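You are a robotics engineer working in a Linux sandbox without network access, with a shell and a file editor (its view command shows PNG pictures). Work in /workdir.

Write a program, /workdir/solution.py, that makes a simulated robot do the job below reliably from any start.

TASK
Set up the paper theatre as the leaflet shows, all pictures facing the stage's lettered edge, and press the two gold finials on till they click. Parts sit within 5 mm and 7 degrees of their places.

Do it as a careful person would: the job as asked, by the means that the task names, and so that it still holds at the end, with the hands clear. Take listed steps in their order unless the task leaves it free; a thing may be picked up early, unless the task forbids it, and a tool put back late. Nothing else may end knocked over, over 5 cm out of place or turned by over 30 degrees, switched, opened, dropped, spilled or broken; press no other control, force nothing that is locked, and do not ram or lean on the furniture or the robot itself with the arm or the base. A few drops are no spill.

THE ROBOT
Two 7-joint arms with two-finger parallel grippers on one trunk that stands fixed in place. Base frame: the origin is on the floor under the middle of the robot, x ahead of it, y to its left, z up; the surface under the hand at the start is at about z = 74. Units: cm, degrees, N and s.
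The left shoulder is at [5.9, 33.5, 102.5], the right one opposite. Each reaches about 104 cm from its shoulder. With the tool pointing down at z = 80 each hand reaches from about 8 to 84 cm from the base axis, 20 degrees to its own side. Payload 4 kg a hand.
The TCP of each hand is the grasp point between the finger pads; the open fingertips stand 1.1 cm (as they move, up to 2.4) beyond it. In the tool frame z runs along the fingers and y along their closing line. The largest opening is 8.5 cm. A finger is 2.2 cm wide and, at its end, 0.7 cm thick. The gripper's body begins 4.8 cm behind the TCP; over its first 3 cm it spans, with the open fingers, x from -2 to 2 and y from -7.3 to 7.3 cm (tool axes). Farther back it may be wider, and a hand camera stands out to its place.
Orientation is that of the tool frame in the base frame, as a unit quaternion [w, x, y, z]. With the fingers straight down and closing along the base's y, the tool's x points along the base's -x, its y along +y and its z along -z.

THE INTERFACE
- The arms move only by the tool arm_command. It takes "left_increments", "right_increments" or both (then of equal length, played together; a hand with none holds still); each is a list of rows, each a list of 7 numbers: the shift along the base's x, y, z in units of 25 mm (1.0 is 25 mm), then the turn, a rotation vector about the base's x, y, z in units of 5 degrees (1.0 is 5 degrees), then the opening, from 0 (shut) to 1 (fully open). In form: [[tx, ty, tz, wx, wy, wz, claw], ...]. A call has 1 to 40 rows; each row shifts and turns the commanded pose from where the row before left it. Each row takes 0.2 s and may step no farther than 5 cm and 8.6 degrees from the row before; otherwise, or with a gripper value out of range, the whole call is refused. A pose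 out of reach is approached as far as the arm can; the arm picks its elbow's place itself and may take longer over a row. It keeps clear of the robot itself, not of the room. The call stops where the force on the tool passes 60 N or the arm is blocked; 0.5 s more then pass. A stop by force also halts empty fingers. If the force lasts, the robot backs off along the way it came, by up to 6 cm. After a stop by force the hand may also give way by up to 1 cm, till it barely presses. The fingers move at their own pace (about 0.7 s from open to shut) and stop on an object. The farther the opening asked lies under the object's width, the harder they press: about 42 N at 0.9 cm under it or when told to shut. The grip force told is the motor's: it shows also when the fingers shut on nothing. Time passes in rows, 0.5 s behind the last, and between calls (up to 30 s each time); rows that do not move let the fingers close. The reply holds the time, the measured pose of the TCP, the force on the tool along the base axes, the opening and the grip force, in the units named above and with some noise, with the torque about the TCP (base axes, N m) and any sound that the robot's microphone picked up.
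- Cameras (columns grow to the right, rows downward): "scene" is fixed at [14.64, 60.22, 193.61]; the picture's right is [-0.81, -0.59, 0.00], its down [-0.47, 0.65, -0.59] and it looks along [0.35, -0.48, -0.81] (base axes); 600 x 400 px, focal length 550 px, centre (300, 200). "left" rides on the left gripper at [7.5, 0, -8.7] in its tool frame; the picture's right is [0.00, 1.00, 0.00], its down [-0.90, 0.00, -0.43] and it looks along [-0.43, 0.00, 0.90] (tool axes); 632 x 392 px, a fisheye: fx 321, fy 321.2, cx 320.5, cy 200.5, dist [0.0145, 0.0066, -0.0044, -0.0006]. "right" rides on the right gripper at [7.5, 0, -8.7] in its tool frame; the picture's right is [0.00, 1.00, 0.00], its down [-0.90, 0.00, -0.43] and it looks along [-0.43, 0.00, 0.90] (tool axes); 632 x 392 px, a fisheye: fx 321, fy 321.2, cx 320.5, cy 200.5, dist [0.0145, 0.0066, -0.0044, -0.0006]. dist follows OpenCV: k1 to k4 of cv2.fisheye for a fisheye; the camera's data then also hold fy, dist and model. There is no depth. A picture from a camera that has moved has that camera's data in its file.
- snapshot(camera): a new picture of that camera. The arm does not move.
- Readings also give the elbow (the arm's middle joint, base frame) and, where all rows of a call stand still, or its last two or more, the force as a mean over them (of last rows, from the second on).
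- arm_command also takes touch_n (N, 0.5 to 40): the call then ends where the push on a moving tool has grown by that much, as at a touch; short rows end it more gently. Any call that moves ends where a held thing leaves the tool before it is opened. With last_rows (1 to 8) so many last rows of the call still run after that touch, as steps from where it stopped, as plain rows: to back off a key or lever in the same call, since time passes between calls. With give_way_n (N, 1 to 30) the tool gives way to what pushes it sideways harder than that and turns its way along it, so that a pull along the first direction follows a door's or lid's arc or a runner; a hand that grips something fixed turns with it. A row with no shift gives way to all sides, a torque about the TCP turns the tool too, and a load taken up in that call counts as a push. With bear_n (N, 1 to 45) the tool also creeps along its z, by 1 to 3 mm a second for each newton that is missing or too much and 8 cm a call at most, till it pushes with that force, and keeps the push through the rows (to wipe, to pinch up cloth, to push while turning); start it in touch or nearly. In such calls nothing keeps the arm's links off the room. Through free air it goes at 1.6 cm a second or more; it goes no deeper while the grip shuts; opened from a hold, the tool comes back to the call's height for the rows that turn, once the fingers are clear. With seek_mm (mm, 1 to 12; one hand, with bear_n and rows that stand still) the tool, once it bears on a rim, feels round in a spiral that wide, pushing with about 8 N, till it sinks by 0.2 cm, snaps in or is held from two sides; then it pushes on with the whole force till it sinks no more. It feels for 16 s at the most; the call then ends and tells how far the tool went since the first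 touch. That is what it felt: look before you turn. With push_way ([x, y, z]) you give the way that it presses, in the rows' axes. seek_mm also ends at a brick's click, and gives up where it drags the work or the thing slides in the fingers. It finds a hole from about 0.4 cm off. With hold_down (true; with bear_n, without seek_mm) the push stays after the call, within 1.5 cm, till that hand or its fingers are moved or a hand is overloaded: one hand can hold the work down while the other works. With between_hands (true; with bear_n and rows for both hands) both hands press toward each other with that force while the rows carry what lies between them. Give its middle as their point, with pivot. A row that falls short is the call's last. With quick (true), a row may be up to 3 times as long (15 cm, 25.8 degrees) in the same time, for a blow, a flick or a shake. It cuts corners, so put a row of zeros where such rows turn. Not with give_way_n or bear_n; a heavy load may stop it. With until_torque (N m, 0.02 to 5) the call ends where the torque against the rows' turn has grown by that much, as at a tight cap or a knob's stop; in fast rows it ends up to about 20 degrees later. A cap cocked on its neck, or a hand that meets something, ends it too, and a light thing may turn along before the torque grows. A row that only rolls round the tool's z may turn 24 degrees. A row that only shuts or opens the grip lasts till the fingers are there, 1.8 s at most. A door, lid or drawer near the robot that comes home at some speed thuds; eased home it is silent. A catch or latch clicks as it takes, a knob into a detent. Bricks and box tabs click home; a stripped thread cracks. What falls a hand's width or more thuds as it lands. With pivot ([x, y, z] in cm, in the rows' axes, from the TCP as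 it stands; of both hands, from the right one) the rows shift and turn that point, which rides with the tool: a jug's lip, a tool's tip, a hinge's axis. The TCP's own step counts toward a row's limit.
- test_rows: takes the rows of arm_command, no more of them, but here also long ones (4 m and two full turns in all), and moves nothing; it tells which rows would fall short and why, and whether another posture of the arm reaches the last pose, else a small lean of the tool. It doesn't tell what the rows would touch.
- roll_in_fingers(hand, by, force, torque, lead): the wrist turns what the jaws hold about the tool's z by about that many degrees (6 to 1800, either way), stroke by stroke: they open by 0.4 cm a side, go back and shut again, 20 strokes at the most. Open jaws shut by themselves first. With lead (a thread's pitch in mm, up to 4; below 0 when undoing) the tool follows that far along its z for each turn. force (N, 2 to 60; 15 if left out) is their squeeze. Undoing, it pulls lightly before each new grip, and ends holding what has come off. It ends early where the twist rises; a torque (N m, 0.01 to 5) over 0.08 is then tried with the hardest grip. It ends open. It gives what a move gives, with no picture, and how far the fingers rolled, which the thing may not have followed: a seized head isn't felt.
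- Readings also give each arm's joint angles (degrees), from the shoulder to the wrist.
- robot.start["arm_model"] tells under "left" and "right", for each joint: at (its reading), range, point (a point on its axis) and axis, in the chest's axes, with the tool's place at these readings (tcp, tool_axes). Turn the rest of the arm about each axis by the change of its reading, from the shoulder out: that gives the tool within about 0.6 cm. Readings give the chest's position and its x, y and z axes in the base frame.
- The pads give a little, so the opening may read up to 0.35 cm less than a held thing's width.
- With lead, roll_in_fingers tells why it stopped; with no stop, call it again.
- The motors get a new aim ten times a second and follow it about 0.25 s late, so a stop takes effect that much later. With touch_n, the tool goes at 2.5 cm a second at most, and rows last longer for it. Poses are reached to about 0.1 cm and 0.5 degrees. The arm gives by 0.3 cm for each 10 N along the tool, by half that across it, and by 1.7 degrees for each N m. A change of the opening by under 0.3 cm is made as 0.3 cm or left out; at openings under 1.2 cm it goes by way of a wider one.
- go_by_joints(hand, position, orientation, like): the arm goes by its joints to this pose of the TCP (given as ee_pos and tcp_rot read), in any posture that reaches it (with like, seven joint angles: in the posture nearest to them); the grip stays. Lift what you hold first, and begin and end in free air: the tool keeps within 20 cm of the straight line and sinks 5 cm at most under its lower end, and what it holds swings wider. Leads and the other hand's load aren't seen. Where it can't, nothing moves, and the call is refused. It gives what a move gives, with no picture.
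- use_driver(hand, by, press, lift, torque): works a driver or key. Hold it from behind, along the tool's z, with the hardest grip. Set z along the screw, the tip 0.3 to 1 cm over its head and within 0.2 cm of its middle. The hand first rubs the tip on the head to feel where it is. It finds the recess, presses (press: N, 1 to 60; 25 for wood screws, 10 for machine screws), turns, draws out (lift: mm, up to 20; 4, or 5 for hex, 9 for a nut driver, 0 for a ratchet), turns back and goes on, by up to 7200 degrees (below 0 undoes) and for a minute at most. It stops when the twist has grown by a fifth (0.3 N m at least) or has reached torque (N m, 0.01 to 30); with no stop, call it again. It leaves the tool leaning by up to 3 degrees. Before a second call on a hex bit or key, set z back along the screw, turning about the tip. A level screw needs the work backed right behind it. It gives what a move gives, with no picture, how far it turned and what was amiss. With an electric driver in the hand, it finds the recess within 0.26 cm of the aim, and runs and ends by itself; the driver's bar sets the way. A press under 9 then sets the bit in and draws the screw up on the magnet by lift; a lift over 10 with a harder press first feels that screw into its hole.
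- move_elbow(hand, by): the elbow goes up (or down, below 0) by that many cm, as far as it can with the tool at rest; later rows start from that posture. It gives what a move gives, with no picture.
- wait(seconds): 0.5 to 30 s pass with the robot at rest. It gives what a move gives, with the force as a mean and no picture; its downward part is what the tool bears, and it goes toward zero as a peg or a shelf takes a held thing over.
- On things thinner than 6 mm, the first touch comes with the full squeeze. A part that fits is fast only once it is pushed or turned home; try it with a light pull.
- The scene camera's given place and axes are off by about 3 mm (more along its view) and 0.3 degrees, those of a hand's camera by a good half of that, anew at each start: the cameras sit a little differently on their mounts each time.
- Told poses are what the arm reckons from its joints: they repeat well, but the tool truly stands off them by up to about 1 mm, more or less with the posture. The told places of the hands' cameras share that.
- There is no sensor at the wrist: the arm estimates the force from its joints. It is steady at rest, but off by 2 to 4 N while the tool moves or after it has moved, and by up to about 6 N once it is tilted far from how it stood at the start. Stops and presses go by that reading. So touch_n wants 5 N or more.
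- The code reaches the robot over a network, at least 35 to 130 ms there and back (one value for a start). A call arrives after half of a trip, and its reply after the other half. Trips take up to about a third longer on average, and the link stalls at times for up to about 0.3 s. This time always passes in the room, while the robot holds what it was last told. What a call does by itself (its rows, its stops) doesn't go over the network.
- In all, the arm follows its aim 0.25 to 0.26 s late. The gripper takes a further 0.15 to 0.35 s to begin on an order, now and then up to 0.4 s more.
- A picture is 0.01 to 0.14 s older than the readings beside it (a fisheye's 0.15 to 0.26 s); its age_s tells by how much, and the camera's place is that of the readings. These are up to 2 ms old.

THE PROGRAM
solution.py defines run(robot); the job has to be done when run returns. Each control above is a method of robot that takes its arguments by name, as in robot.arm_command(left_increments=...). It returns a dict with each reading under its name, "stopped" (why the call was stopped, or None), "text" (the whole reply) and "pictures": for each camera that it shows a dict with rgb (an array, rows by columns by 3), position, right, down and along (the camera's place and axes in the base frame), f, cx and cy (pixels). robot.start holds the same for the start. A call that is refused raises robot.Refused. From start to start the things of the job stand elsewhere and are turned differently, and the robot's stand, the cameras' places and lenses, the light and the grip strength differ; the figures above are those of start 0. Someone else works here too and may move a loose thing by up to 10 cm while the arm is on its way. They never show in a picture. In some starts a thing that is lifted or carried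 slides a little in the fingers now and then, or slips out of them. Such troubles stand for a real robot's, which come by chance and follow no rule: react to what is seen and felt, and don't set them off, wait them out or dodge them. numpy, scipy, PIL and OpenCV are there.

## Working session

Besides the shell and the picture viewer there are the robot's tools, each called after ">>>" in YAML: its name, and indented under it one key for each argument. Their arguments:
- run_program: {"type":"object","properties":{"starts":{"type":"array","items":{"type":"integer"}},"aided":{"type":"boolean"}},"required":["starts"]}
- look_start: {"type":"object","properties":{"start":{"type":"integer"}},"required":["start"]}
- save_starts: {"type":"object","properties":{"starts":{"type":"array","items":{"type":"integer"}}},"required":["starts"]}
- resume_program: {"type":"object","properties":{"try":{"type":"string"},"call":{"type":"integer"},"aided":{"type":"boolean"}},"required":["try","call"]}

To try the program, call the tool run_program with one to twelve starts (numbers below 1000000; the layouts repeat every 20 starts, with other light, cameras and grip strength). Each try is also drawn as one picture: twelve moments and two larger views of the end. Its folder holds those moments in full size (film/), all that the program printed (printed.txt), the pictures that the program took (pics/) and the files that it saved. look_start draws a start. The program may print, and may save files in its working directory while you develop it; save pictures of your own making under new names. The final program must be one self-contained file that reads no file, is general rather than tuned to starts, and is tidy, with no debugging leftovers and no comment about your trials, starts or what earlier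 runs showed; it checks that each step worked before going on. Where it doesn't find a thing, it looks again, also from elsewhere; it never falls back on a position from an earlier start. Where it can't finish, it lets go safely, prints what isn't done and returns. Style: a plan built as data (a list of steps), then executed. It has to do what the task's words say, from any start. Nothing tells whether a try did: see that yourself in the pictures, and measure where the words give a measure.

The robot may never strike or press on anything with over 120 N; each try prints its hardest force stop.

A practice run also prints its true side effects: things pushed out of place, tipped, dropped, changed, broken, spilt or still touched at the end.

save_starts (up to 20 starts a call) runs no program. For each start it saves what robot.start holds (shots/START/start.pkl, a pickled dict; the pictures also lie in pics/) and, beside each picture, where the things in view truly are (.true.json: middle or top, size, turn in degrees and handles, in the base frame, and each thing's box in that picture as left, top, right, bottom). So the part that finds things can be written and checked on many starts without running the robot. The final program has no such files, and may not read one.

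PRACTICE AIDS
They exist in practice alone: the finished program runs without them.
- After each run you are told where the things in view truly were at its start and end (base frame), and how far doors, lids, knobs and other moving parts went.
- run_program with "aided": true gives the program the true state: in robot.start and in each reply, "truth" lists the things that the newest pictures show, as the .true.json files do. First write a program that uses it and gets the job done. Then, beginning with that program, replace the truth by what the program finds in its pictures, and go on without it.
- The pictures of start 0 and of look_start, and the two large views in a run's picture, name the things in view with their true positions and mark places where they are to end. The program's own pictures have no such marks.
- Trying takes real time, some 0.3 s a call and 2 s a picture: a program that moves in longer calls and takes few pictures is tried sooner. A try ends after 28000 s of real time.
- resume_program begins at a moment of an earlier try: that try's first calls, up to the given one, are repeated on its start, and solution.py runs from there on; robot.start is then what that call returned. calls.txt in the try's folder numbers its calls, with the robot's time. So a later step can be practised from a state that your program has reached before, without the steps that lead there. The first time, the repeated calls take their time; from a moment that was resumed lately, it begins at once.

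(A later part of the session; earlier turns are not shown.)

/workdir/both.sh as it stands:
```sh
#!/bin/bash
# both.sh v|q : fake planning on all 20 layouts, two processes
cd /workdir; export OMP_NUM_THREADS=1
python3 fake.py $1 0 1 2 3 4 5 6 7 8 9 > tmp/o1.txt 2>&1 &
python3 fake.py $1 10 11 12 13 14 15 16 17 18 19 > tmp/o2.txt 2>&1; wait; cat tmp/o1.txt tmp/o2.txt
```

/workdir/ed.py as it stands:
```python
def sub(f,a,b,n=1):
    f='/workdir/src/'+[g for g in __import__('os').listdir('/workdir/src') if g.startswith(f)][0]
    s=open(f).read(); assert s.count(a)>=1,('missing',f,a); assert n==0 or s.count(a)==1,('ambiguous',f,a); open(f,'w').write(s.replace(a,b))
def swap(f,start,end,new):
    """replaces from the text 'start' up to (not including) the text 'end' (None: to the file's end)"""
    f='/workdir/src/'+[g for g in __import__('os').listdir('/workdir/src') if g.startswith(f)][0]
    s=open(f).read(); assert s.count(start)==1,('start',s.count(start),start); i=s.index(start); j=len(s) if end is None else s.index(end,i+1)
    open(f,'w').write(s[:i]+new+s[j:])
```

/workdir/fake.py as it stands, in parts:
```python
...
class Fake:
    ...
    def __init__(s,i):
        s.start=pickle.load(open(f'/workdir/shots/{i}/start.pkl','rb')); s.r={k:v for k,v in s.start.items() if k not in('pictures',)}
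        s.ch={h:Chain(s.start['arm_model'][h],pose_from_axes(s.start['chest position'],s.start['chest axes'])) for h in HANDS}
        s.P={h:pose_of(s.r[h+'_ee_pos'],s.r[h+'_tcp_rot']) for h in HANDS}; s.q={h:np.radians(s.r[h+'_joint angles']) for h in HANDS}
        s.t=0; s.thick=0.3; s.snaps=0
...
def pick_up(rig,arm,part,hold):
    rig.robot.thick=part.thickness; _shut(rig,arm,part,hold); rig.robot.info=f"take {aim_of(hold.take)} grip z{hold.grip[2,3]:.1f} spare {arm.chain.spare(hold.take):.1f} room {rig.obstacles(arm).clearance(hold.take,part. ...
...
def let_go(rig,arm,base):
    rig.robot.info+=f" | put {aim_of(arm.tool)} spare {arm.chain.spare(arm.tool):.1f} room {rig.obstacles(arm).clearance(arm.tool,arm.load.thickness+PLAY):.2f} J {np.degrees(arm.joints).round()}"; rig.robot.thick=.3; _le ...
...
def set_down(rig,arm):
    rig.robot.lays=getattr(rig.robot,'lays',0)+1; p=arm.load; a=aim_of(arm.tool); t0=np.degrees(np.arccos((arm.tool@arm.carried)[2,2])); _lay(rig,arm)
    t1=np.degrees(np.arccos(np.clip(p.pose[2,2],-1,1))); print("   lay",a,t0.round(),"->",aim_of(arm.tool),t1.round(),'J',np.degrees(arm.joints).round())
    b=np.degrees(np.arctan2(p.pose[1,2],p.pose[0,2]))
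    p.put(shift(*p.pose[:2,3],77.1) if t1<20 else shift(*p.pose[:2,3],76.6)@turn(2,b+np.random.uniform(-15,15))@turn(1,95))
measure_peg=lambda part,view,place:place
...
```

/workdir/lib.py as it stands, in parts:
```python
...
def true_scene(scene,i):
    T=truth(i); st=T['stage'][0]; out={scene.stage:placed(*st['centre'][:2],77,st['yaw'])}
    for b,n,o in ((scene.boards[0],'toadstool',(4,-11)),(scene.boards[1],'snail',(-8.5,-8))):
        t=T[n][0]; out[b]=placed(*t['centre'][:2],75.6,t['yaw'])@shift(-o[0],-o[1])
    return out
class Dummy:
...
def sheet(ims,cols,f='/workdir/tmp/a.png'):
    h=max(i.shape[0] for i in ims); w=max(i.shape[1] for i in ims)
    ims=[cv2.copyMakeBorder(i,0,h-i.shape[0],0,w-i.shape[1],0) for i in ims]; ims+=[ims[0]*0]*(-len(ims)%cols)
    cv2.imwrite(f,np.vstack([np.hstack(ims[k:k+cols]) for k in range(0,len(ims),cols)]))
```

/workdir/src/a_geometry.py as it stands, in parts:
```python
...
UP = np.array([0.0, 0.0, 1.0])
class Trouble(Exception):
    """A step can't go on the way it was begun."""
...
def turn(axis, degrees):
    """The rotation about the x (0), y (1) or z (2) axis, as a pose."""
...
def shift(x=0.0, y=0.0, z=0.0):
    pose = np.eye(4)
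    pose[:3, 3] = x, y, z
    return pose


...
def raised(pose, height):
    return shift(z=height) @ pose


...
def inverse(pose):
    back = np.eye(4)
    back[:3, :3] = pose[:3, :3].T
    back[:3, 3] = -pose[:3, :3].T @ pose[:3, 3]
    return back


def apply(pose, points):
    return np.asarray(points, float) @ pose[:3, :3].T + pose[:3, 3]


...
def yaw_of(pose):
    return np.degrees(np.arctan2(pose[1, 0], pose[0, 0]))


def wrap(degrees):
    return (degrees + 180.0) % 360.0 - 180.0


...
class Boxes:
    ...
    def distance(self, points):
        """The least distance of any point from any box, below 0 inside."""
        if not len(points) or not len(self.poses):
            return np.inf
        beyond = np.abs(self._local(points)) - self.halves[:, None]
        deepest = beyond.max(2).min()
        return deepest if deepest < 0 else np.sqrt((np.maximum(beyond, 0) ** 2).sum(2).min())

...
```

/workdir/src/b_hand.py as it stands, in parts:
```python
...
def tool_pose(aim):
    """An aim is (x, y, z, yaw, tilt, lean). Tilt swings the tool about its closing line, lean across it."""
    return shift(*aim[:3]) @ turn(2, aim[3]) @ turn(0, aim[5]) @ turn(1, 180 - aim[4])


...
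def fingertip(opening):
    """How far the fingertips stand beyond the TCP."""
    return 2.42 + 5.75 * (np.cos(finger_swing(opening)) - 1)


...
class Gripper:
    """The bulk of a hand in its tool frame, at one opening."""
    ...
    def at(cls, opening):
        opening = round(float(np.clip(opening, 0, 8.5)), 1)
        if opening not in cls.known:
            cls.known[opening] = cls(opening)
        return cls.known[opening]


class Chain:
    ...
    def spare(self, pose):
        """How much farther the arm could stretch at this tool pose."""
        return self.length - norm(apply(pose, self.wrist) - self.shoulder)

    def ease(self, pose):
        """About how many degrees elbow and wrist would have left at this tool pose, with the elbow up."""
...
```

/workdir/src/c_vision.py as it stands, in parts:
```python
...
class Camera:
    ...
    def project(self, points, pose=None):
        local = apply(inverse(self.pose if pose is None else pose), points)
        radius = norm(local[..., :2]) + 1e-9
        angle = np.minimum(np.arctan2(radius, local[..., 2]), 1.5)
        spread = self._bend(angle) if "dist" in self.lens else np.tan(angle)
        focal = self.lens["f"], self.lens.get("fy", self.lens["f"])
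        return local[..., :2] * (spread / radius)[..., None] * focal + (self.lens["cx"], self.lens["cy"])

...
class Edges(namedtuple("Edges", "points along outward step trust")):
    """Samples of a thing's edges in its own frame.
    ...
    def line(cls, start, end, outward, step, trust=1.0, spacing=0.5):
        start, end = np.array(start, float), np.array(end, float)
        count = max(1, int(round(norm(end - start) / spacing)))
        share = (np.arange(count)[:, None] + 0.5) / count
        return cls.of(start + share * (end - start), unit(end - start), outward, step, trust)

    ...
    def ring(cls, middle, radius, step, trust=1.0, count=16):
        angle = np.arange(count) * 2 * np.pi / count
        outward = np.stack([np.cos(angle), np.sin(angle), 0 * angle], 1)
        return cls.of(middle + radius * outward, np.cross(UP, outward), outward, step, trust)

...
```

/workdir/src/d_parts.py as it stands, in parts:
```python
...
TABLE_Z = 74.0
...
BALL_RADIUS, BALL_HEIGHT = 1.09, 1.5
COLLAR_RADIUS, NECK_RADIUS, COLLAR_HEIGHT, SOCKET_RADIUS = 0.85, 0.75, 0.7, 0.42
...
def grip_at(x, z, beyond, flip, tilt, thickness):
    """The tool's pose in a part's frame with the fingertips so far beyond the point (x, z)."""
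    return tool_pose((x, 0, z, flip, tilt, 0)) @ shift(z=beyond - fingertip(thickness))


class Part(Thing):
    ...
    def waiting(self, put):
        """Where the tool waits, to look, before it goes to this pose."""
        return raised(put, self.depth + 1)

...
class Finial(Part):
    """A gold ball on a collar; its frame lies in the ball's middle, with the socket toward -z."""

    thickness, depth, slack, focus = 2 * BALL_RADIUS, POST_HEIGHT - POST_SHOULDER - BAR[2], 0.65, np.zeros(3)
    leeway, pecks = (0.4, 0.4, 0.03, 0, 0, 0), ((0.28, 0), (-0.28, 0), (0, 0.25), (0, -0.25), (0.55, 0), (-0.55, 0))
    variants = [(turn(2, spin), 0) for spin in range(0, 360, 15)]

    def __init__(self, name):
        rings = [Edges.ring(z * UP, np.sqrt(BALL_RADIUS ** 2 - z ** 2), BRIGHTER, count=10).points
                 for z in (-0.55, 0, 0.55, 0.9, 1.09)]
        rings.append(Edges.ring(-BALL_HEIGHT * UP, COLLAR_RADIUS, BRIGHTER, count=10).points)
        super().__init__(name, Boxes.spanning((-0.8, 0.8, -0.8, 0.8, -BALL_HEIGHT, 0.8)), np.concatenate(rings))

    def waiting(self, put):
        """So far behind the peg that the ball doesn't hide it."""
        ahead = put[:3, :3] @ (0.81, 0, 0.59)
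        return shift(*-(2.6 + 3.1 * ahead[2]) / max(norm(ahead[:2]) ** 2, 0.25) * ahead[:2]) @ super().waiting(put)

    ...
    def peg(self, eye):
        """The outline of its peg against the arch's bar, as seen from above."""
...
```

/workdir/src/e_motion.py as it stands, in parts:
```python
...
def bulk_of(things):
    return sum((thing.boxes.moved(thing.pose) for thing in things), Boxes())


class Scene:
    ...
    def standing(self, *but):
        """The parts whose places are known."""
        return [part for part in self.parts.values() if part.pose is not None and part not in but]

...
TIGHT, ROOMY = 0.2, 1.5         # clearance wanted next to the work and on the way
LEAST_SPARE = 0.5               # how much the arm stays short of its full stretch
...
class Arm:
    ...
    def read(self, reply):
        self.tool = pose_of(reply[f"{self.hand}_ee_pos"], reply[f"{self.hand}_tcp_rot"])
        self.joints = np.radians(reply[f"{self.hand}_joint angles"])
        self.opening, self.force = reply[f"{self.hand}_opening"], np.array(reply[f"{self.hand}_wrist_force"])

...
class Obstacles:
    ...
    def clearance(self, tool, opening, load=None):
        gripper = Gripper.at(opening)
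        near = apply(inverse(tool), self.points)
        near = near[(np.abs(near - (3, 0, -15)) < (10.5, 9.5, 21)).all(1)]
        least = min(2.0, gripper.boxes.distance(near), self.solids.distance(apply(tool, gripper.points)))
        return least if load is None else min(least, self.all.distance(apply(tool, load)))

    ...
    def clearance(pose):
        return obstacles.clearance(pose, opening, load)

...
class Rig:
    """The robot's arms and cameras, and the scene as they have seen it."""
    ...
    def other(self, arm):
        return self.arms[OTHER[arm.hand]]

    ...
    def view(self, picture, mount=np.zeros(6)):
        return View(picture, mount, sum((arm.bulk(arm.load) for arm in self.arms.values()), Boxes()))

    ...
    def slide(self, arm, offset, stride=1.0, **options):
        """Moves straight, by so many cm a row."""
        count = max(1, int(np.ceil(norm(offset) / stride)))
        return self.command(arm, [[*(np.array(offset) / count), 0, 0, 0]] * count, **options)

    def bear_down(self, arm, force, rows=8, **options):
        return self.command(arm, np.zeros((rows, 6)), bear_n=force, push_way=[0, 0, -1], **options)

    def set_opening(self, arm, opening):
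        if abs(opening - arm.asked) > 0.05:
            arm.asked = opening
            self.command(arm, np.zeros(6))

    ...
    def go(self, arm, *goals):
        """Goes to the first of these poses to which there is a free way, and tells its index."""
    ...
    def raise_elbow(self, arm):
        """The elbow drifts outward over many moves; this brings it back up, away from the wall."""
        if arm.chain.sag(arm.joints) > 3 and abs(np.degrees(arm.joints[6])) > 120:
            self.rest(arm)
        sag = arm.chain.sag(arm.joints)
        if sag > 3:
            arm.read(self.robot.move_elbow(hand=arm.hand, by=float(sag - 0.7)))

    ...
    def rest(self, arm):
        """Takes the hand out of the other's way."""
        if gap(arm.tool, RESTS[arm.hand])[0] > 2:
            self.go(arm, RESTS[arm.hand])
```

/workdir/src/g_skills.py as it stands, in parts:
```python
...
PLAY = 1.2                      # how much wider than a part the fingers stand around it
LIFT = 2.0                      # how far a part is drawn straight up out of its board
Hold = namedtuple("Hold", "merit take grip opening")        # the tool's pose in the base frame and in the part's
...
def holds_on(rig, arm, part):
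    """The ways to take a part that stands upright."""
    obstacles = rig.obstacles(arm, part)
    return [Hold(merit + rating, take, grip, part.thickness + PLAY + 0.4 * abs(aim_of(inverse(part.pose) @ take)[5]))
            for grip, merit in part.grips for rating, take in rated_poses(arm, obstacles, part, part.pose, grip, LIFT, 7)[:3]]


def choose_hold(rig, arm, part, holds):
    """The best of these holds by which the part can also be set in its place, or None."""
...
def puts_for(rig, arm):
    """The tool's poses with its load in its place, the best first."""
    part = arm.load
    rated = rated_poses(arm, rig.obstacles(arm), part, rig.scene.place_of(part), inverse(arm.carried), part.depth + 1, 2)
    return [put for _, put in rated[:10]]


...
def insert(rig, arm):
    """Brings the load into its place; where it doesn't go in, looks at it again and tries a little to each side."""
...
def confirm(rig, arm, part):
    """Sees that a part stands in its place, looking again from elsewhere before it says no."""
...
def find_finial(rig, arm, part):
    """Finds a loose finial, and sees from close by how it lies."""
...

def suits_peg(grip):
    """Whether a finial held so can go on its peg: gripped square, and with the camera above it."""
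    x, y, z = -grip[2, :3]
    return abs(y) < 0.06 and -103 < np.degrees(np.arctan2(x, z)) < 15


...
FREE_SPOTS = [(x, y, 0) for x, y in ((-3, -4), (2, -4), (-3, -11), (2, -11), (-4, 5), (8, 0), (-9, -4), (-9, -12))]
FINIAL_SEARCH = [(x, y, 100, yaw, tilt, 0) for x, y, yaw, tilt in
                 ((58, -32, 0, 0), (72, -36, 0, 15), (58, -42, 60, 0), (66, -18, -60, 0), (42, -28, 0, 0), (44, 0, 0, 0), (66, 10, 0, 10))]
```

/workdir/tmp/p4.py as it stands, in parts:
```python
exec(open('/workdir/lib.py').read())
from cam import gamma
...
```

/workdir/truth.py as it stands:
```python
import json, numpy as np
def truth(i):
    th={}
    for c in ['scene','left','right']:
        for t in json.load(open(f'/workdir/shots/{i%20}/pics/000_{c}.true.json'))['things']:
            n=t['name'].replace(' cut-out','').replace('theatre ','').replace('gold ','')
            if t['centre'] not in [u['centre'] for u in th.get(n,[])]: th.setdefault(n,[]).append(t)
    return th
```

View /workdir/start0/pics/000_scene.png

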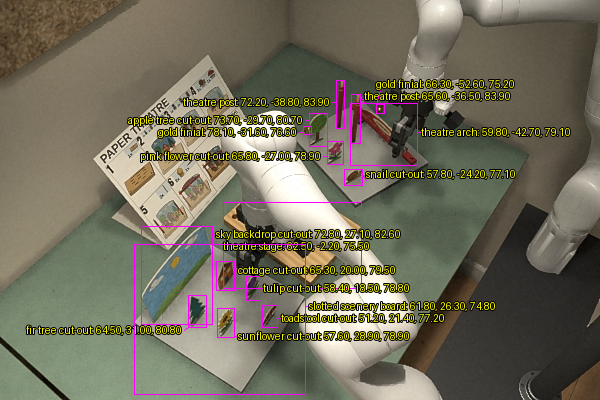

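```bash
cd /workdir && cat > tmp/q1.py <<'E'
exec(open('/workdir/lib.py').read())
ims=[]
for i in range(20):
    rig=Rig(Dummy(i)); v=rig.view(rig.robot.start['pictures']['scene'])
    xs=np.arange(20,100,.25); ys=np.arange(-70,10,.25)
    X,Y=np.meshgrid(xs[::-1],ys[::-1],indexing='ij')
    px=v.project(np.stack([X,Y,0*X+74],-1)).astype(np.float32)
    im=cv2.remap(np.ascontiguousarray(v.lens['rgb'][:,:,::-1]),px[...,0],px[...,1],cv2.INTER_CUBIC)
    for x in (30,40,50): cv2.line(im,(0,int((100-x)*4)),(30,int((100-x)*4)),(0,255,255),1)
    cv2.putText(im,str(i),(5,20),0,.7,(255,255,255),2)
    ims.append(im)
    S=true_scene(rig.scene,i); b=S[rig.scene.boards[1]]; st=S[rig.scene.stage]
    print(i,'board',b[:2,3],round(yaw_of(b)),'minx',apply(b,rig.scene.boards[1].points)[:,0].min().round(),'stage',st[:2,3],round(yaw_of(st)))
sheet(ims,5)
E
python3 tmp/q1.py
```

```text
0 board [ 62.6  -34.84] -109 minx 44.0 stage [62.5 -2.2] 176
1 board [ 62.33 -36.57] -87 minx 47.0 stage [61.8  0.5] 12
2 board [ 61.15 -35.44] -91 minx 46.0 stage [62.3 -3.3] 13
3 board [ 65.3 -32.5] -90 minx 50.0 stage [56.  -0.8] -153
4 board [ 56.2  -28.46] -100 minx 39.0 stage [62.8  3.2] 162
5 board [ 65.34 -33.81] -93 minx 50.0 stage [55.3 -0.9] 18
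6 board [ 63.65 -33.84] -91 minx 48.0 stage [59.3 -0.3] 95
7 board [ 65.3 -32.5] -90 minx 50.0 stage [63.3 -1.9] -97
8 board [ 62.19 -34.34] -94 minx 46.0 stage [62.4 -1.9] -12
9 board [ 64.39 -35.12] -88 minx 49.0 stage [59.5 -2.1] 28
10 board [ 59.57 -34.05] -99 minx 43.0 stage [60.2 -2.5] 1
11 board [ 64.35 -29.36] -89 minx 49.0 stage [66.6  2.3] -91
12 board [ 63.13 -36.27] -101 minx 46.0 stage [57.1 -0.6] 8
13 board [ 61.3  -34.67] -92 minx 46.0 stage [64.8  0.4] 11
14 board [ 63.59 -30.64] -94 minx 48.0 stage [62.1  2.5] -87
15 board [ 65.25 -38.16] -89 minx 50.0 stage [63.2 -6.1] -171
16 board [ 62.15 -34.88] -80 minx 45.0 stage [61.  -2.3] -88
17 board [ 61.87 -32.82] -79 minx 45.0 stage [63.8  1.8] -6
18 board [ 65.3 -32.6] -90 minx 50.0 stage [55.4 -2.9] -16
19 board [ 66.95 -37.46] -89 minx 52.0 stage [62.2 -2.4] -96
```

View /workdir/tmp/a.png

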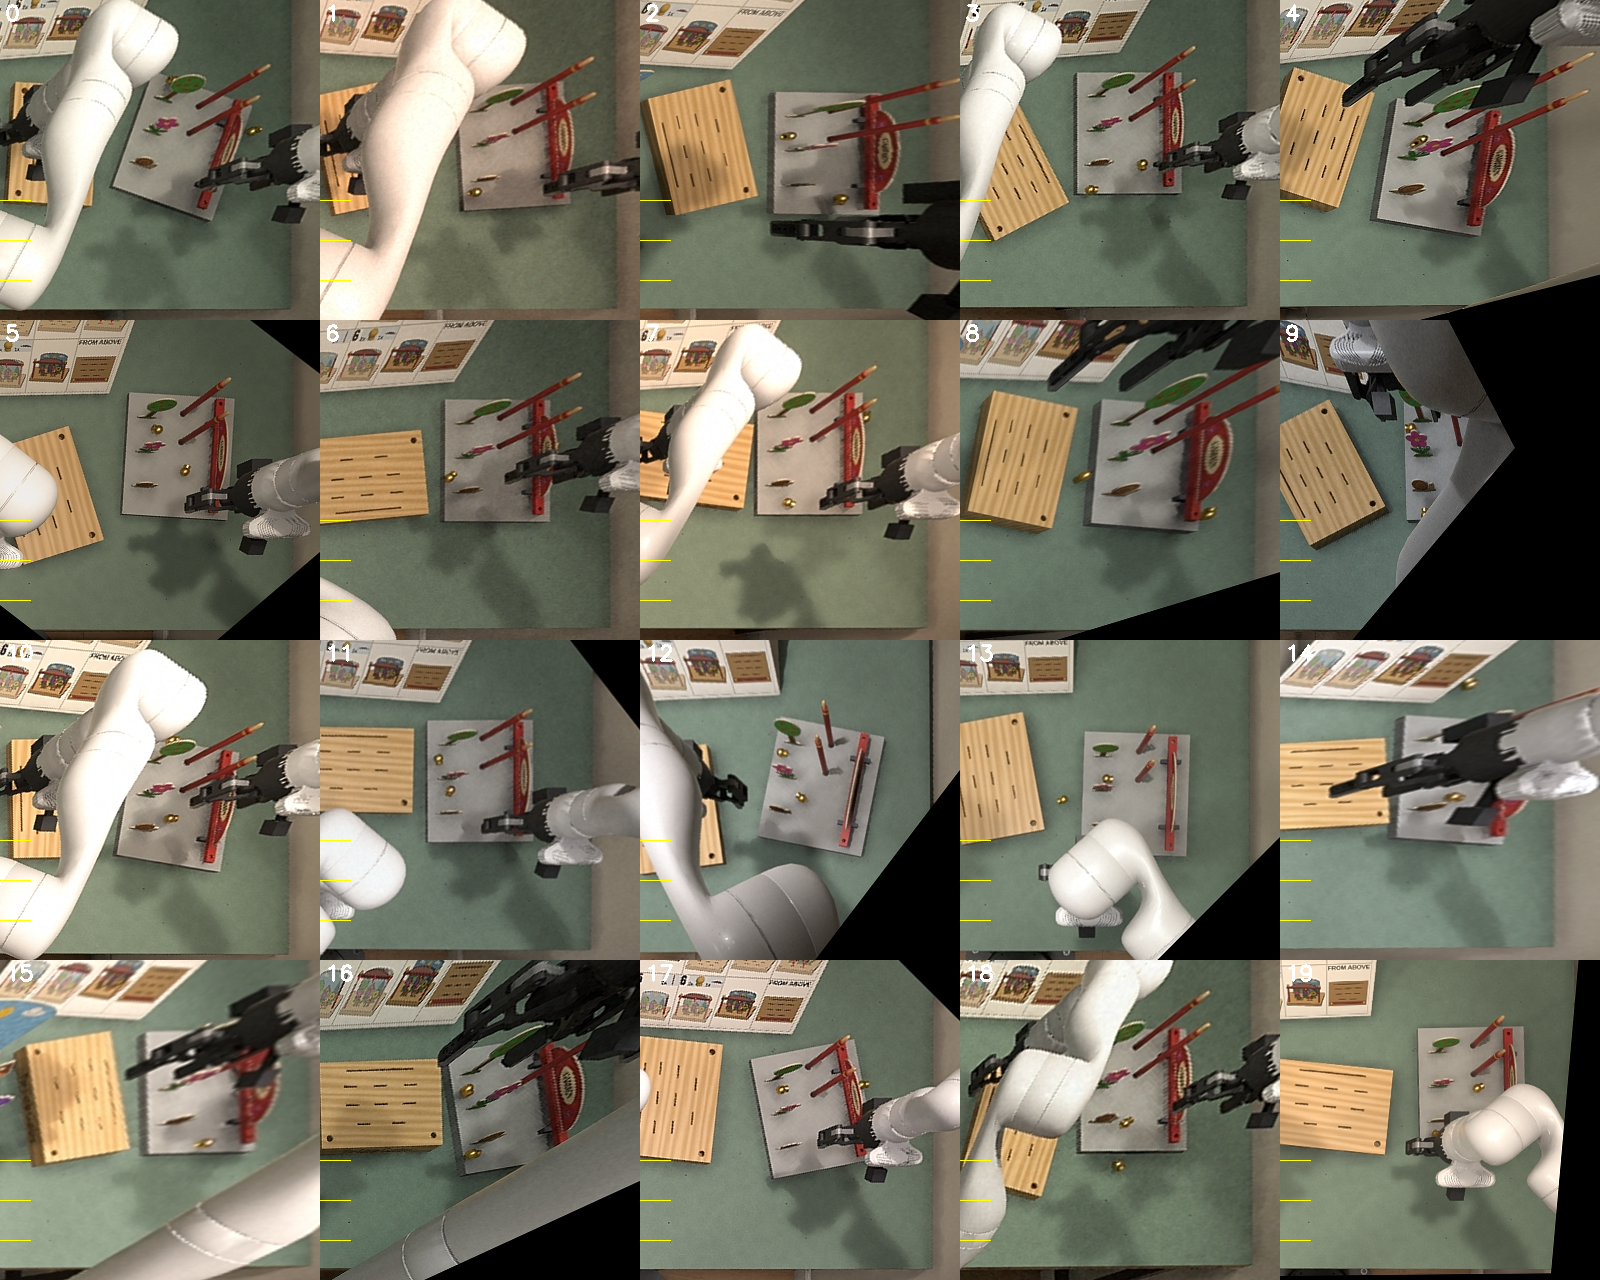

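```bash
cd /workdir
cat > tmp/q2.py <<'E'
exec(open('/workdir/lib.py').read())
rig=Rig(Dummy(0)); arm=rig.arms['right']; c=arm.chain
for x,y in ((32,-28),(36,-28),(40,-28),(36,-20),(44,-28)):
  print(x,y)
  for tilt in (-75,-68,-60,-50,-25,0):
    print('  ',tilt,[f"{c.ease(p):4.0f}/{c.spare(p):2.0f}" for yaw in (-60,-40,-20,0,20,40,60) for p in [tool_pose((x,y,76.5,yaw,tilt,0))]])
E
python3 tmp/q2.py
```

```text
32 -28
   -75 ['  33/24', '  24/20', '  17/16', '  13/14', '  13/14', '  16/16', '  23/19']
   -68 ['  40/26', '  31/22', '  24/18', '  20/17', '  20/16', '  23/18', '  30/21']
   -60 ['  38/29', '  39/24', '  33/21', '  29/19', '  29/19', '  32/21', '  38/24']
   -50 ['  31/32', '  40/28', '  44/25', '  40/23', '  40/23', '  43/24', '  42/27']
   -25 ['  16/40', '  22/37', '  26/35', '  28/34', '  28/34', '  27/35', '  23/37']
   0 ['   3/46', '   3/46', '   3/46', '   3/46', '   3/46', '   3/46', '   3/46']
36 -28
   -75 ['  28/21', '  18/16', '  10/12', '   5/11', '   5/11', '  10/12', '  18/16']
   -68 ['  35/23', '  25/18', '  18/15', '  13/13', '  13/13', '  17/14', '  25/18']
   -60 ['  42/25', '  33/21', '  26/17', '  22/15', '  22/15', '  26/17', '  33/20']
   -50 ['  39/29', '  44/24', '  37/21', '  34/19', '  34/19', '  37/21', '  44/24']
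   -25 ['  24/36', '  30/33', '  34/31', '  36/30', '  36/30', '  34/31', '  30/33']
   0 ['   8/43', '   8/43', '   8/43', '   8/43', '   8/43', '   8/43', '   8/43']
40 -28
   -75 ['  23/17', '  12/12', '   2/ 9', '  -3/ 7', '  -3/ 7', '   3/ 9', '  13/13']
   -68 ['  30/19', '  19/14', '  10/11', '   5/ 9', '   6/ 9', '  11/11', '  20/15']
   -60 ['  38/22', '  28/17', '  19/13', '  15/11', '  15/12', '  20/13', '  28/17']
   -50 ['  47/25', '  38/20', '  31/17', '  27/15', '  28/15', '  32/17', '  39/20']
   -25 ['  31/32', '  37/29', '  42/27', '  44/26', '  44/26', '  42/27', '  37/29']
   0 ['  14/39', '  14/39', '  14/39', '  14/39', '  14/39', '  14/39', '  14/39']
36 -20
   -75 ['  33/23', '  22/17', '  12/13', '   4/ 9', '  -0/ 8', '   1/ 9', '   8/11']
   -68 ['  40/25', '  29/19', '  19/15', '  12/12', '   8/10', '  10/11', '  15/13']
   -60 ['  40/28', '  37/22', '  27/17', '  21/14', '  18/13', '  19/13', '  24/16']
   -50 ['  35/31', '  46/25', '  38/21', '  32/18', '  30/17', '  31/17', '  36/19']
   -25 ['  23/37', '  30/33', '  36/30', '  39/28', '  41/27', '  40/28', '  38/29']
   0 ['  12/40', '  12/40', '  12/40', '  12/40', '  12/40', '  12/40', '  12/40']
44 -28
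   -75 ['  18/14', '   5/ 8', '  -7/ 5', ' -14/ 3', ' -13/ 3', '  -5/ 5', '   7/ 9']
   -68 ['  25/16', '  13/10', '   2/ 7', '  -4/ 5', '  -3/ 5', '   4/ 7', '  15/11']
   -60 ['  33/18', '  21/13', '  12/ 9', '   7/ 8', '   7/ 8', '  13/10', '  23/14']
   -50 ['  43/21', '  33/16', '  25/13', '  20/11', '  21/11', '  26/13', '  34/17']
   -25 ['  39/28', '  46/25', '  50/23', '  53/22', '  52/22', '  50/23', '  45/26']
   0 ['  19/35', '  19/35', '  19/35', '  19/35', '  19/35', '  19/35', '  19/35']
```

```bash
cd /workdir && cat ed.py && cat > tmp/e.py <<'E'
from ed import *
sub('d','''    variants = [(turn(2, spin), 0) for spin in range(0, 360, 15)]

    def __init__(self, name):
        rings = [Edges.ring(z * UP, np.sqrt''','''    variants = [(turn(2, spin), 0) for spin in range(0, 360, 15)]

    def __init__(self, name):
        self.grips = [(grip_at(0, 0, 0.75, 0, tilt, self.thickness), 3 - abs(tilt + 20) / 20) for tilt in range(-40, 1, 10)]
        rings = [Edges.ring(z * UP, np.sqrt''')
swap('g','def suits_peg','FINIAL_SEARCH = ','''def askew(grip, most_tilt):
    """How far from plumb a finial held so stays, with the tool tilted by up to so much and its camera on top."""
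    x, y, z = -grip[2, :3]
    slant = np.degrees(np.arctan2(x, z))
    return np.hypot(wrap(slant - np.clip(slant, -most_tilt, 10)), np.degrees(np.arcsin(y)))


def holds_on_ball(rig, arm, part):
    """The ways to take a finial however it lies; first those by which it can be stood up."""
    obstacles, socket, holds = rig.obstacles(arm, part), -part.pose[:3, 2], []
    bearing = np.degrees(np.arctan2(socket[1], socket[0]))
    for swerve, tilt in product((-8, 8, *range(0, 360, 20)), (-30, -15, 0, 8, 16, 24, 32)):
        at_ball = tool_pose((*part.pose[:3, 3], bearing + swerve, tilt, 0))
        ease = arm.chain.ease(at_ball)
        if arm.chain.spare(raised(at_ball, LIFT + 2)) < LEAST_SPARE + 0.1 or ease < 6:
            continue
        x, y, z = socket @ at_ball[:3, :3]
        opening = 2 * max(BALL_RADIUS, BALL_HEIGHT * abs(y) + COLLAR_RADIUS * np.hypot(x, z)) + PLAY
        for beyond, aside in ((0.7, 0), (0.5, 0), (0.35, 0), (0.5, 0.55), (0.5, -0.55), (0.2, 0)):
            take = at_ball @ shift(aside, 0, beyond - fingertip(part.thickness))
            if obstacles.clearance(take, opening) > TIGHT + 0.03:
                grip = inverse(part.pose) @ take
                merit = 4 * min(beyond, 0.6) - 2 * abs(aside) - 3 * abs(y) + min(ease / 30, 1) - abs(tilt) / 60
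                stands = askew(grip, STANDING_TILT) < MOST_ASKEW - 1
                holds.append(Hold(merit + stands * (4 - askew(grip, STANDING_TILT - 10) / 15), take, grip, opening))
                break
    return sorted(holds, key=lambda hold: -hold.merit)


def take_finial(rig, arm, part):
    """Picks a finial up; if it stands upright, so that it can go on to its peg."""
    rig.raise_elbow(arm)
    rig.set_opening(arm, 8.5)
    find_finial(rig, arm, part)
    route = partial(plan_route, arm.chain, rig.obstacles(arm), arm.tool, arm.joints)
    hold = choose_hold(rig, arm, part, holds_on(rig, arm, part)) if part.pose[2, 2] > 0.99 else None
    hold = hold or next((hold for hold in holds_on_ball(rig, arm, part) if route(hold.take, hold.opening)), None)
    if hold is None:
        raise Trouble(f"the {arm.hand} hand finds no grip for the {part.name}")
    pick_up(rig, arm, part, hold)


def set_down(rig, arm):
    """Stands the finial on free table, or else lays it there with its socket pointing the way that the next grip needs."""
    part, chain, obstacles, options = arm.load, arm.chain, rig.obstacles(arm), []
    fingers, others = Gripper.at(part.thickness).points, bulk_of(rig.scene.standing() + rig.scene.slabs)
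    spots = [spot for spot in np.array(FREE_SPOTS) if others.distance(spot[None] + UP) > 4.5]
    for yaw, tilt in product(range(0, 360, 12), range(-STANDING_TILT, 31, 6)):
        tool = tool_pose((0, 0, 0, yaw, tilt, 0))
        pose = tool @ arm.carried
        lean, bearing = np.degrees([np.arccos(np.clip(pose[2, 2], -1, 1)), np.arctan2(pose[1, 2], pose[0, 2])])
        rests = 6 - lean / 6 if lean < MOST_ASKEW else -abs(lean - 92) / 10 - abs(bearing) / 40
        resting = apply(pose, part.points)[:, 2].min()
        lowest = min(resting, apply(tool, fingers)[:, 2].min() - 0.12)
        for spot in spots if resting - lowest < 0.35 else ():
            put = shift(*spot - (*pose[:2, 3], lowest)) @ tool
            if chain.ease(put) > 10:
                options.append((rests + min(chain.ease(put) / 15, 1.5) - abs(tilt) / 100, put))
    puts = (put for _, put in sorted(options, key=lambda option: -option[0])
            if obstacles.clearance(put, part.thickness + PLAY) > 0.1)
    rig.go(arm, *(raised(put, LIFT) for put in islice(puts, 150)))
    rig.slide(arm, (0.03 - LIFT) * UP, 0.4, touch_n=8)
    let_go(rig, arm, None)
    rig.slide(arm, LIFT * UP)


def press_finial(rig, hand, name):
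    arm, part = rig.arms[hand], rig.scene.parts[name]
    rig.rest(rig.other(arm))
    for _ in range(5):
        if arm.load is None:
            take_finial(rig, arm, part)
        if askew(inverse(arm.carried), 45) < 3 and any(rig.route(arm, part.waiting(put)) for put in puts_for(rig, arm)):
            break
        set_down(rig, arm)
    else:
        raise Trouble(f"no grip on the {name} suits its peg")
    clicks = rig.clicks
    insert(rig, arm)
    for force in (22, 30):
        if rig.clicks == clicks:
            rig.bear_down(arm, force)
    let_go(rig, arm, rig.scene.stage)
    confirm(rig, arm, part)
    if rig.clicks == clicks:
        print("NO CLICK")


STANDING_TILT, MOST_ASKEW = 72, 21
FREE_SPOTS = [(x, y, TABLE_Z) for x, y in product((37, 33, 41), (-28, -22, -34))]
''')
E
PYTHONPATH=$PYTHONPATH:/workdir python3 tmp/e.py && sed -i 's/p.put(shift(\*p.pose\[:2,3\],77.1) if t1<20 else shift(\*p.pose\[:2,3\],76.6)/p.put(shift(*p.pose[:2,3],75.5) if t1<25 else shift(*p.pose[:2,3],75.09)/' fake.py && grep -n "t1<25" fake.py | cut -c1-100; time FIRST=16 ./both.sh v > tmp/all.txt; grep -E "^start|TROUBLE|Error" tmp/all.txt | cut -c1-200
```

```text
def sub(f,a,b,n=1):
    f='/workdir/src/'+[g for g in __import__('os').listdir('/workdir/src') if g.startswith(f)][0]
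    s=open(f).read(); assert s.count(a)>=1,('missing',f,a); assert n==0 or s.count(a)==1,('ambiguous',f,a); open(f,'w').write(s.replace(a,b))
def swap(f,start,end,new):
    """replaces from the text 'start' up to (not including) the text 'end' (None: to the file's end)"""
    f='/workdir/src/'+[g for g in __import__('os').listdir('/workdir/src') if g.startswith(f)][0]
    s=open(f).read(); assert s.count(start)==1,('start',s.count(start),start); i=s.index(start); j=len(s) if end is None else s.index(end,i+1)
    open(f,'w').write(s[:i]+new+s[j:])
79:    p.put(shift(*p.pose[:2,3],75.5) if t1<25 else shift(*p.pose[:2,3],75.09)@turn(2,b+np.random.u
start 0: robot 222 s, cpu 18 s, snaps 30 elbows 0 lays 3 []
start 1: robot 216 s, cpu 38 s, snaps 27 elbows 0 lays 2 []
start 2: robot 180 s, cpu 26 s, snaps 27 elbows 1 lays 2 []
start 3: robot 165 s, cpu 19 s, snaps 27 elbows 1 lays 2 []
start 4: robot 199 s, cpu 19 s, snaps 27 elbows 1 lays 2 []
start 5: robot 183 s, cpu 14 s, snaps 27 elbows 0 lays 2 []
start 6: robot 199 s, cpu 12 s, snaps 27 elbows 1 lays 2 []
start 7: robot 214 s, cpu 25 s, snaps 30 elbows 2 lays 3 []
start 8: robot 139 s, cpu 9 s, snaps 24 elbows 1 lays 1 []
   TROUBLE ['right', 'second finial'] the right hand has no free way take [ 49.7 -28.5  78.3  97.7  32.    0. ] grip z0.9 spare 25.9 room 0.29 | put [ 34.6 -22.   76.5   0.  -60.    0. ] spare 15.7 ro
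start 9: robot 139 s, cpu 18 s, snaps 22 elbows 1 lays 2 ["['right', 'second finial']: the right hand has no free way"]
start 10: robot 181 s, cpu 26 s, snaps 27 elbows 0 lays 2 []
start 11: robot 222 s, cpu 23 s, snaps 30 elbows 1 lays 3 []
start 12: robot 183 s, cpu 14 s, snaps 27 elbows 0 lays 2 []
start 13: robot 179 s, cpu 22 s, snaps 27 elbows 1 lays 2 []
start 14: robot 211 s, cpu 19 s, snaps 30 elbows 2 lays 3 []
start 15: robot 184 s, cpu 21 s, snaps 30 elbows 1 lays 3 []
start 16: robot 167 s, cpu 18 s, snaps 27 elbows 0 lays 2 []
start 17: robot 172 s, cpu 16 s, snaps 27 elbows 1 lays 2 []
start 18: robot 215 s, cpu 36 s, snaps 27 elbows 0 lays 2 []
start 19: robot 191 s, cpu 22 s, snaps 27 elbows 0 lays 2 []
real	3m38.606s
user	6m54.578s
sys	0m1.046s
```

```bash
cd /workdir && grep -E "   lay|TROUBLE" tmp/all.txt | cut -c1-260 | head -50; grep -E "pres right" tmp/all.txt | sed 's/.*| put/put/' | cut -c1-140
```

```text
   lay [ 77.7 -31.7  80.3  17.6  16.   -0. ] 95.0 -> [ 33.5 -26.5  78.1  72.  -72.   -0. ] 7.0 J [  61.   73.   29.   91.    8.   83. -148.]
   lay [  66.3  -52.6   78.8 -129.9   -0.     0. ] 160.0 -> [ 35.9 -20.8  77.9 132.  -72.    0. ] 110.0 J [ 109.   82.   49.  120.   11.   37. -133.]
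   lay [ 37.8 -22.6  78.7 142.   32.   -0. ] 95.0 -> [ 34.6 -28.   78.5   0.  -60.    0. ] 3.0 J [  31.   76.   51.   82.  -32.  106. -148.]
   lay [ 49.9 -25.9  80.3 -29.9  32.   -0. ] 95.0 -> [ 34.6 -28.   78.5  -0.  -60.   -0. ] 3.0 J [  31.   76.   51.   82.  -33.  106. -148.]
   lay [ 71.6 -18.6  78.8 -23.    8.    0. ] 80.0 -> [ 33.5 -26.5  78.1  72.  -72.    0. ] 0.0 J [  73.   82.   51.   91.   -9.   83. -128.]
   lay [ 49.6 -37.1  80.4 -23.    8.    0. ] 95.0 -> [ 33.5 -32.5  78.2  72.  -72.    0. ] 15.0 J [  74.   87.   61.  100.  -15.   75. -117.]
   lay [ 64.7 -24.7  80.3  18.3  16.    0. ] 95.0 -> [ 33.5 -32.5  78.1  72.  -72.    0. ] 7.0 J [  60.   73.   34.   99.    9.   73. -144.]
   lay [ 50.7 -22.2  80.4  18.3   8.    0. ] 95.0 -> [ 36.8 -20.4  78.2  96.  -72.    0. ] 15.0 J [  67.   70.   17.   91.   26.   81. -156.]
   lay [ 57.5 -34.9  80.3 176.1  16.   -0. ] 95.0 -> [ 36.8 -20.4  78.2  96.  -72.    0. ] 11.0 J [  93.   93.   68.   92.  -19.   78. -109.]
   lay [ 53.2 -39.8  80.3 168.1  32.    0. ] 95.0 -> [ 34.6 -28.   78.5   0.  -60.    0. ] 3.0 J [  29.   74.   47.   82.  -30.  104. -151.]
   lay [  62.1  -21.7   80.3 -100.1   16.    -0. ] 95.0 -> [ 33.5 -26.5  78.1  72.  -72.    0. ] 7.0 J [  80.   94.   71.   92.  -24.   89. -110.]
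   lay [  71.7  -27.1   80.3 -100.1   32.    -0. ] 95.0 -> [ 34.6 -28.   78.5  -0.  -60.   -0. ] 3.0 J [-19.  77. -47.  80.  24.  99. 144.]
   lay [ 62.2 -35.5  80.3 141.4  32.   -0. ] 95.0 -> [ 34.6 -28.   78.5   0.  -60.    0. ] 3.0 J [  28.   73.   44.   82.  -29.  103. -153.]
   lay [ 60.  -21.7  80.3 141.4  32.   -0. ] 95.0 -> [ 34.6 -28.   78.5   0.  -60.    0. ] 3.0 J [  31.   76.   51.   82.  -32.  106. -148.]
   lay [  66.5  -46.2   80.3 -152.5   16.    -0. ] 95.0 -> [ 33.5 -26.5  78.1  72.  -72.    0. ] 7.0 J [ 83. 106.  85.  92. -35.  97. -96.]
   lay [ 74.4 -47.1  79.  -92.5   0.   -0. ] 128.0 -> [ 40.8 -29.6  78.6 -96.  -36.    0. ] 105.0 J [-40.  44. -23. 123. -38.  32. 142.]
   lay [  41.4  -27.8   78.7 -149.7   16.    -0. ] 95.0 -> [ 37.5 -26.5  78.1  72.  -72.    0. ] 7.0 J [  77.  102.   82.   85.  -31.   95. -101.]
   lay [ 53.5 -27.1  80.3 134.4  32.   -0. ] 95.0 -> [ 34.6 -28.   78.5   0.  -60.    0. ] 3.0 J [  28.   72.   43.   82.  -28.  102. -154.]
   lay [ 49.9 -46.8  80.3 134.4  16.   -0. ] 92.0 -> [ 33.5 -26.5  78.1  72.  -72.    0. ] 4.0 J [  79.   91.   65.   92.  -20.   87. -115.]
   lay [  70.7  -24.    80.4 -176.3    8.    -0. ] 95.0 -> [ 33.2 -26.4  78.2  84.  -72.    0. ] 15.0 J [  87.   89.   63.   99.  -17.   76. -114.]
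   lay [ 49.7 -28.5  80.3  97.7  32.    0. ] 95.0 -> [ 34.6 -22.   78.5   0.  -60.    0. ] 3.0 J [-19.  89. -70.  77.  35. 106. 124.]
   TROUBLE ['right', 'second finial'] the right hand has no free way take [ 49.7 -28.5  78.3  97.7  32.    0. ] grip z0.9 spare 25.9 room 0.29 | put [ 34.6 -22.   76.5   0.  -60.    0. ] spare 15.7 room 0.54 J [-18.  91. -69.  77.  36. 105. 125.]
   lay [ 74.8 -32.5  80.3  97.7  32.    0. ] 95.0 -> [ 34.6 -28.   78.5  -0.  -60.    0. ] 3.0 J [  21.   68.   30.   82.  -21.   98. -163.]
   lay [  55.6  -30.8   80.3 -115.1   16.    -0. ] 95.0 -> [ 37.2 -26.4  78.1  84.  -72.    0. ] 7.0 J [  73.   79.   45.   93.    2.   75. -133.]
   lay [ 69.3 -18.6  80.4  64.9  -0.   -0. ] 95.0 -> [ 41.  -22.   78.8   0.    0.    0. ] 95.0 J [  45.   37.   40.  122.  -42.   35. -156.]
   lay [ 42.  -22.   78.7 178.2  32.   -0. ] 95.0 -> [ 34.6 -28.   78.5   0.  -60.    0. ] 3.0 J [  28.   73.   44.   82.  -29.  103. -153.]
   lay [  61.9  -21.1   80.3 -124.5   16.    -0. ] 95.0 -> [ 33.8 -32.6  78.1  60.  -72.    0. ] 7.0 J [ 71. 103.  82.  93. -33.  94. -99.]
   lay [  60.4  -31.    80.3 -124.5   32.    -0. ] 95.0 -> [ 34.6 -28.   78.5  -0.  -60.   -0. ] 3.0 J [ -9.  69. -27.  80.  12.  95. 159.]
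   lay [ 71.  -28.   80.3 100.   32.   -0. ] 95.0 -> [ 34.6 -28.   78.5   0.  -60.    0. ] 3.0 J [  31.   76.   51.   82.  -33.  106. -148.]
   lay [ 60.1 -17.8  78.7 100.   32.   -0. ] 90.0 -> [ 34.6 -28.   78.5   0.  -60.    0. ] 2.0 J [  24.   70.   35.   82.  -24.  100. -159.]
   lay [ 64.6 -27.6  80.4   5.    8.    0. ] 95.0 -> [ 37.5 -32.5  78.2  72.  -72.    0. ] 15.0 J [  71.   91.   66.   93.  -17.   78. -112.]
   lay [ 58.6 -28.6  80.4   5.    8.    0. ] 95.0 -> [ 33.5 -26.5  78.2  72.  -72.    0. ] 15.0 J [  77.   88.   61.   92.  -17.   85. -119.]
   lay [ 86.6 -35.1  78.6 -14.4  24.    0. ] 90.0 -> [ 40.7 -34.5  78.7  60.   18.    0. ] 95.0 J [  7.  35.  35. 132. -71.  39. -33.]
   lay [  42.   -33.7   78.7 -162.6   32.     0. ] 95.0 -> [ 34.6 -28.   78.5  -0.  -60.   -0. ] 3.0 J [-12.  71. -32.  80.  15.  96. 155.]
   lay [ 79.1 -37.5  80.4 -54.4   8.    0. ] 95.0 -> [ 41.  -22.   78.8  -0.    0.   -0. ] 103.0 J [-10.  40. -38. 120.  43.  35. 121.]
   lay [  41.2  -21.9   78.8 -167.     8.    -0. ] 95.0 -> [ 37.2 -26.4  78.2  84.  -72.    0. ] 15.0 J [  80.   87.   60.   93.  -11.   76. -118.]
   lay [ 52.  -36.4  80.3 -99.6  32.   -0. ] 95.0 -> [ 34.6 -28.   78.5  -0.  -60.   -0. ] 3.0 J [-20.  78. -50.  80.  26. 100. 142.]
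   lay [ 64.5 -23.5  80.6 -99.6   8.   -0. ] 95.0 -> [ 33.6 -26.1  77.9  72.  -72.    0. ] 15.0 J [  65.   75.   35.   90.    4.   83. -143.]
   lay [ 48.9 -23.6  80.3 -73.9  32.    0. ] 95.0 -> [ 34.6 -28.   78.5  -0.  -60.   -0. ] 3.0 J [ -7.  68. -22.  80.   8.  94. 162.]
   lay [ 66.2 -24.1  80.3 -73.9  16.   -0. ] 95.0 -> [ 33.5 -26.5  78.1  72.  -72.    0. ] 7.0 J [  64.   74.   34.   91.    5.   82. -144.]
   lay [ 67.3 -44.3  80.4  54.1   8.   -0. ] 95.0 -> [ 33.5 -26.5  78.2  72.  -72.   -0. ] 15.0 J [  81.   95.   71.   92.  -24.   89. -109.]
   lay [ 46.5 -29.6  78.8  54.1  24.   -0. ] 80.0 -> [ 38.5 -28.   78.7   0.  -54.    0. ] 2.0 J [  33.   77.   59.   78.  -38.  109. -145.]
   lay [  57.3  -29.    80.3 -144.9   32.    -0. ] 95.0 -> [ 34.6 -34.   78.5   0.  -60.    0. ] 3.0 J [  30.   83.   65.   83.  -35.  109. -133.]
   lay [  56.3  -28.2   80.3 -144.9   32.    -0. ] 95.0 -> [ 34.6 -28.   78.5  -0.  -60.   -0. ] 3.0 J [-11.  70. -31.  80.  14.  95. 156.]
   lay [ 66.  -39.   80.3  31.7  32.   -0. ] 95.0 -> [ 34.6 -28.   78.5   0.  -60.    0. ] 3.0 J [  30.   74.   48.   82.  -31.  104. -150.]
put [ 50.    6.5  95.6 176.  -20.    0. ] spare 16.2 room 0.87 J [ 50.  34.   0.  80.  19.  56. -64.]
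put [  74.8    4.4   95.4 -154.   -30.     0. ] spare 7.4 room 0.53 J [ 39.  51.  26.  54. -25.  49.  10.]
put [  75.3   -5.4   95.5 -113.   -30.    -0. ] spare 5.7 room 0.42 J [ 10.  53.  -6.  47. -22.  64.  61.]
put [ 51.7 -10.1  95.6 -33.  -20.   -0. ] spare 12.0 room 0.56 J [ 21.  40.   7.  68. -19.  86. 136.]
put [ 75.5  -7.9  95.4 163.  -30.   -0. ] spare 7.9 room 0.53 J [ 22.  50. -16.  55.  40.  60. -63.]
put [  51.3  -13.9   95.6 -167.   -20.     0. ] spare 28.5 room 0.87 J [ 37.  18.  15. 107.  -2.  36.  -9.]
put [  40.8    0.3   95.6 -153.   -20.     0. ] spare 29.0 room 0.87 J [ 31.  19. -22. 107.  24.  39. -40.]
put [ 62.8  11.9  95.4 177.  -30.   -0. ] spare 8.3 room 0.53 J [ 42.  49. -14.  57.  40.  61. -68.]
put [ 53.6  14.   95.6 -63.  -20.    0. ] spare 4.9 room 0.56 J [ 36.  52.   2.  44. -22.  81.  85.]
put [  76.3    6.6   95.4 -168.   -30.    -0. ] spare 4.1 room 0.53 J [ 26.  58. -24.  40.  37.  59. -35.]
put [  69.4   -5.    95.6 -117.   -20.     0. ] spare 7.8 room 0.56 J [  7.  50. -27.  55.   8.  64.  38.]
put [ 46.1 -12.3  95.6 -12.  -10.   -0. ] spare 18.3 room 0.63 J [ 36.  30.  20.  85. -15.  76. 155.]
put [  65.7   12.4   95.6 -130.   -20.    -0. ] spare 4.8 room 0.56 J [ 44.  54.  28.  44. -31.  68.  27.]
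put [ 68.3 -12.6  95.6 -85.  -20.    0. ] spare 5.7 room 0.87 J [ -8.  60. -57.  45.  28.  83.  67.]
put [ 53.9 -13.9  95.6 -97.  -20.    0. ] spare 21.0 room 0.87 J [-22.  40. -56.  89.  18.  56.  50.]
put [ 57.4  10.7  95.4 -67.  -30.    0. ] spare 5.8 room 0.53 J [ 27.  53.  -1.  47. -30.  79.  91.]
put [  72.5  -12.5   95.6 -147.   -20.    -0. ] spare 9.7 room 0.56 J [  1.  47. -30.  60.  20.  57.   6.]
put [ 48.   -6.9  95.6 168.  -20.    0. ] spare 25.2 room 0.87 J [ 31.  23. -15. 100.  30.  50. -74.]
put [ 73.4  -3.1  95.4 178.  -30.   -0. ] spare 9.8 room 0.53 J [ 22.  47. -17.  61.  37.  52. -52.]
put [ 34.6 -22.   76.5   0.  -60.    0. ] spare 15.7 room 0.54 J [-18.  91. -69.  77.  36. 105. 125.]
put [  72.1  -10.6   95.4 -149.   -30.    -0. ] spare 15.0 room 0.53 J [  3.  41. -22.  75.  11.  37.   7.]
put [ 48.2 -11.   95.6 -44.  -20.    0. ] spare 16.7 room 0.56 J [  4.  35. -20.  80.  -7.  75. 116.]
put [ 58.5 -10.6  95.6 -91.  -20.   -0. ] spare 15.2 room 0.87 J [ 17.  36.   8.  77. -27.  66.  89.]
put [  58.6   14.5   95.6 -136.   -20.    -0. ] spare 8.9 room 0.56 J [ 25.  51. -40.  58.  36.  61. -17.]
put [  70.2   -7.1   95.6 -127.   -20.    -0. ] spare 8.9 room 0.56 J [14. 46. -7. 58. -7. 60. 38.]
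put [ 46.1 -10.2  95.6 -22.  -10.    0. ] spare 18.2 room 0.63 J [ 41.  31.  26.  85. -20.  76. 147.]
put [  77.9   -5.5   95.4 -139.   -30.    -0. ] spare 7.4 room 0.53 J [ 22.  50.  14.  54. -30.  52.  39.]
put [  53.5   -9.8   95.6 -169.   -20.    -0. ] spare 25.0 room 0.87 J [  9.  25. -29.  99.  29.  43. -42.]
put [ 54.9 -11.   95.6 -87.  -20.   -0. ] spare 18.0 room 0.87 J [-16.  43. -55.  82.  18.  62.  59.]
put [ 54.1  13.9  95.4 -57.  -30.   -0. ] spare 4.5 room 0.53 J [ 20.  60. -37.  41.   1.  81.  83.]
put [  49.1   -0.4   95.6 -171.   -20.     0. ] spare 22.9 room 0.87 J [ 27.  27. -25.  95.  32.  48. -57.]
put [  73.7    3.1   95.4 -141.   -30.    -0. ] spare 8.5 room 0.53 J [ 19.  49. -14.  57.   6.  45.  10.]
put [ 53.6 -15.6  95.6 -88.  -20.   -0. ] spare 20.0 room 0.87 J [  8.  29.   0.  88. -23.  62.  95.]
put [ 52.9   9.7  95.6 -43.  -10.    0. ] spare 4.8 room 0.63 J [ 29.  53. -25.  43.  10.  87.  91.]
put [  75.    -7.7   95.6 -141.   -20.     0. ] spare 5.8 room 0.56 J [ 22.  51.  15.  48. -22.  65.  31.]
put [ 50.   -4.6  95.6 174.  -20.    0. ] spare 23.3 room 0.87 J [ 29.  26. -17.  96.  30.  50. -68.]
put [ 65.5 -14.4  95.6 -61.  -20.    0. ] spare 4.4 room 0.61 J [ 10.  54.   5.  41. -22.  93. 113.]
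put [ 41.8  -7.6  95.4 -46.  -30.   -0. ] spare 20.8 room 0.53 J [ 31.  32.  22.  91. -37.  81. 137.]
put [ 53.  -14.6  95.6 -96.  -20.   -0. ] spare 21.7 room 0.87 J [ -5.  29. -22.  92. -10.  55.  75.]
put [ 56.   10.1  95.4 -66.  -30.   -0. ] spare 6.8 room 0.53 J [ 28.  51.   3.  52. -33.  78.  95.]
```

```bash
cd /workdir && ls runs/009_start6/ | head -8; ls runs/009_start6/film | head -20; cat > tmp/q3.py <<'E'
exec(open('/workdir/lib.py').read())
ims=[]
for i in (4,9,12,13,19,16):
    rig=Rig(Dummy(i)); v=rig.view(rig.robot.start['pictures']['scene'])
    ims.append(np.ascontiguousarray(v.lens['rgb'][:,:,::-1]))
sheet(ims,3)
E
python3 tmp/q3.py
```

```text
calls.txt
film
film.png
first.pkl
log.txt
o0006_slab.jpg
o0018_first_post.jpg
o0018_slab.jpg
00_0s.png
01_24s.png
02_42s.png
03_63s.png
04_93s.png
05_121s.png
06_137s.png
07_163s.png
08_195s.png
09_237s.png
10_268s.png
11_298s.png
```

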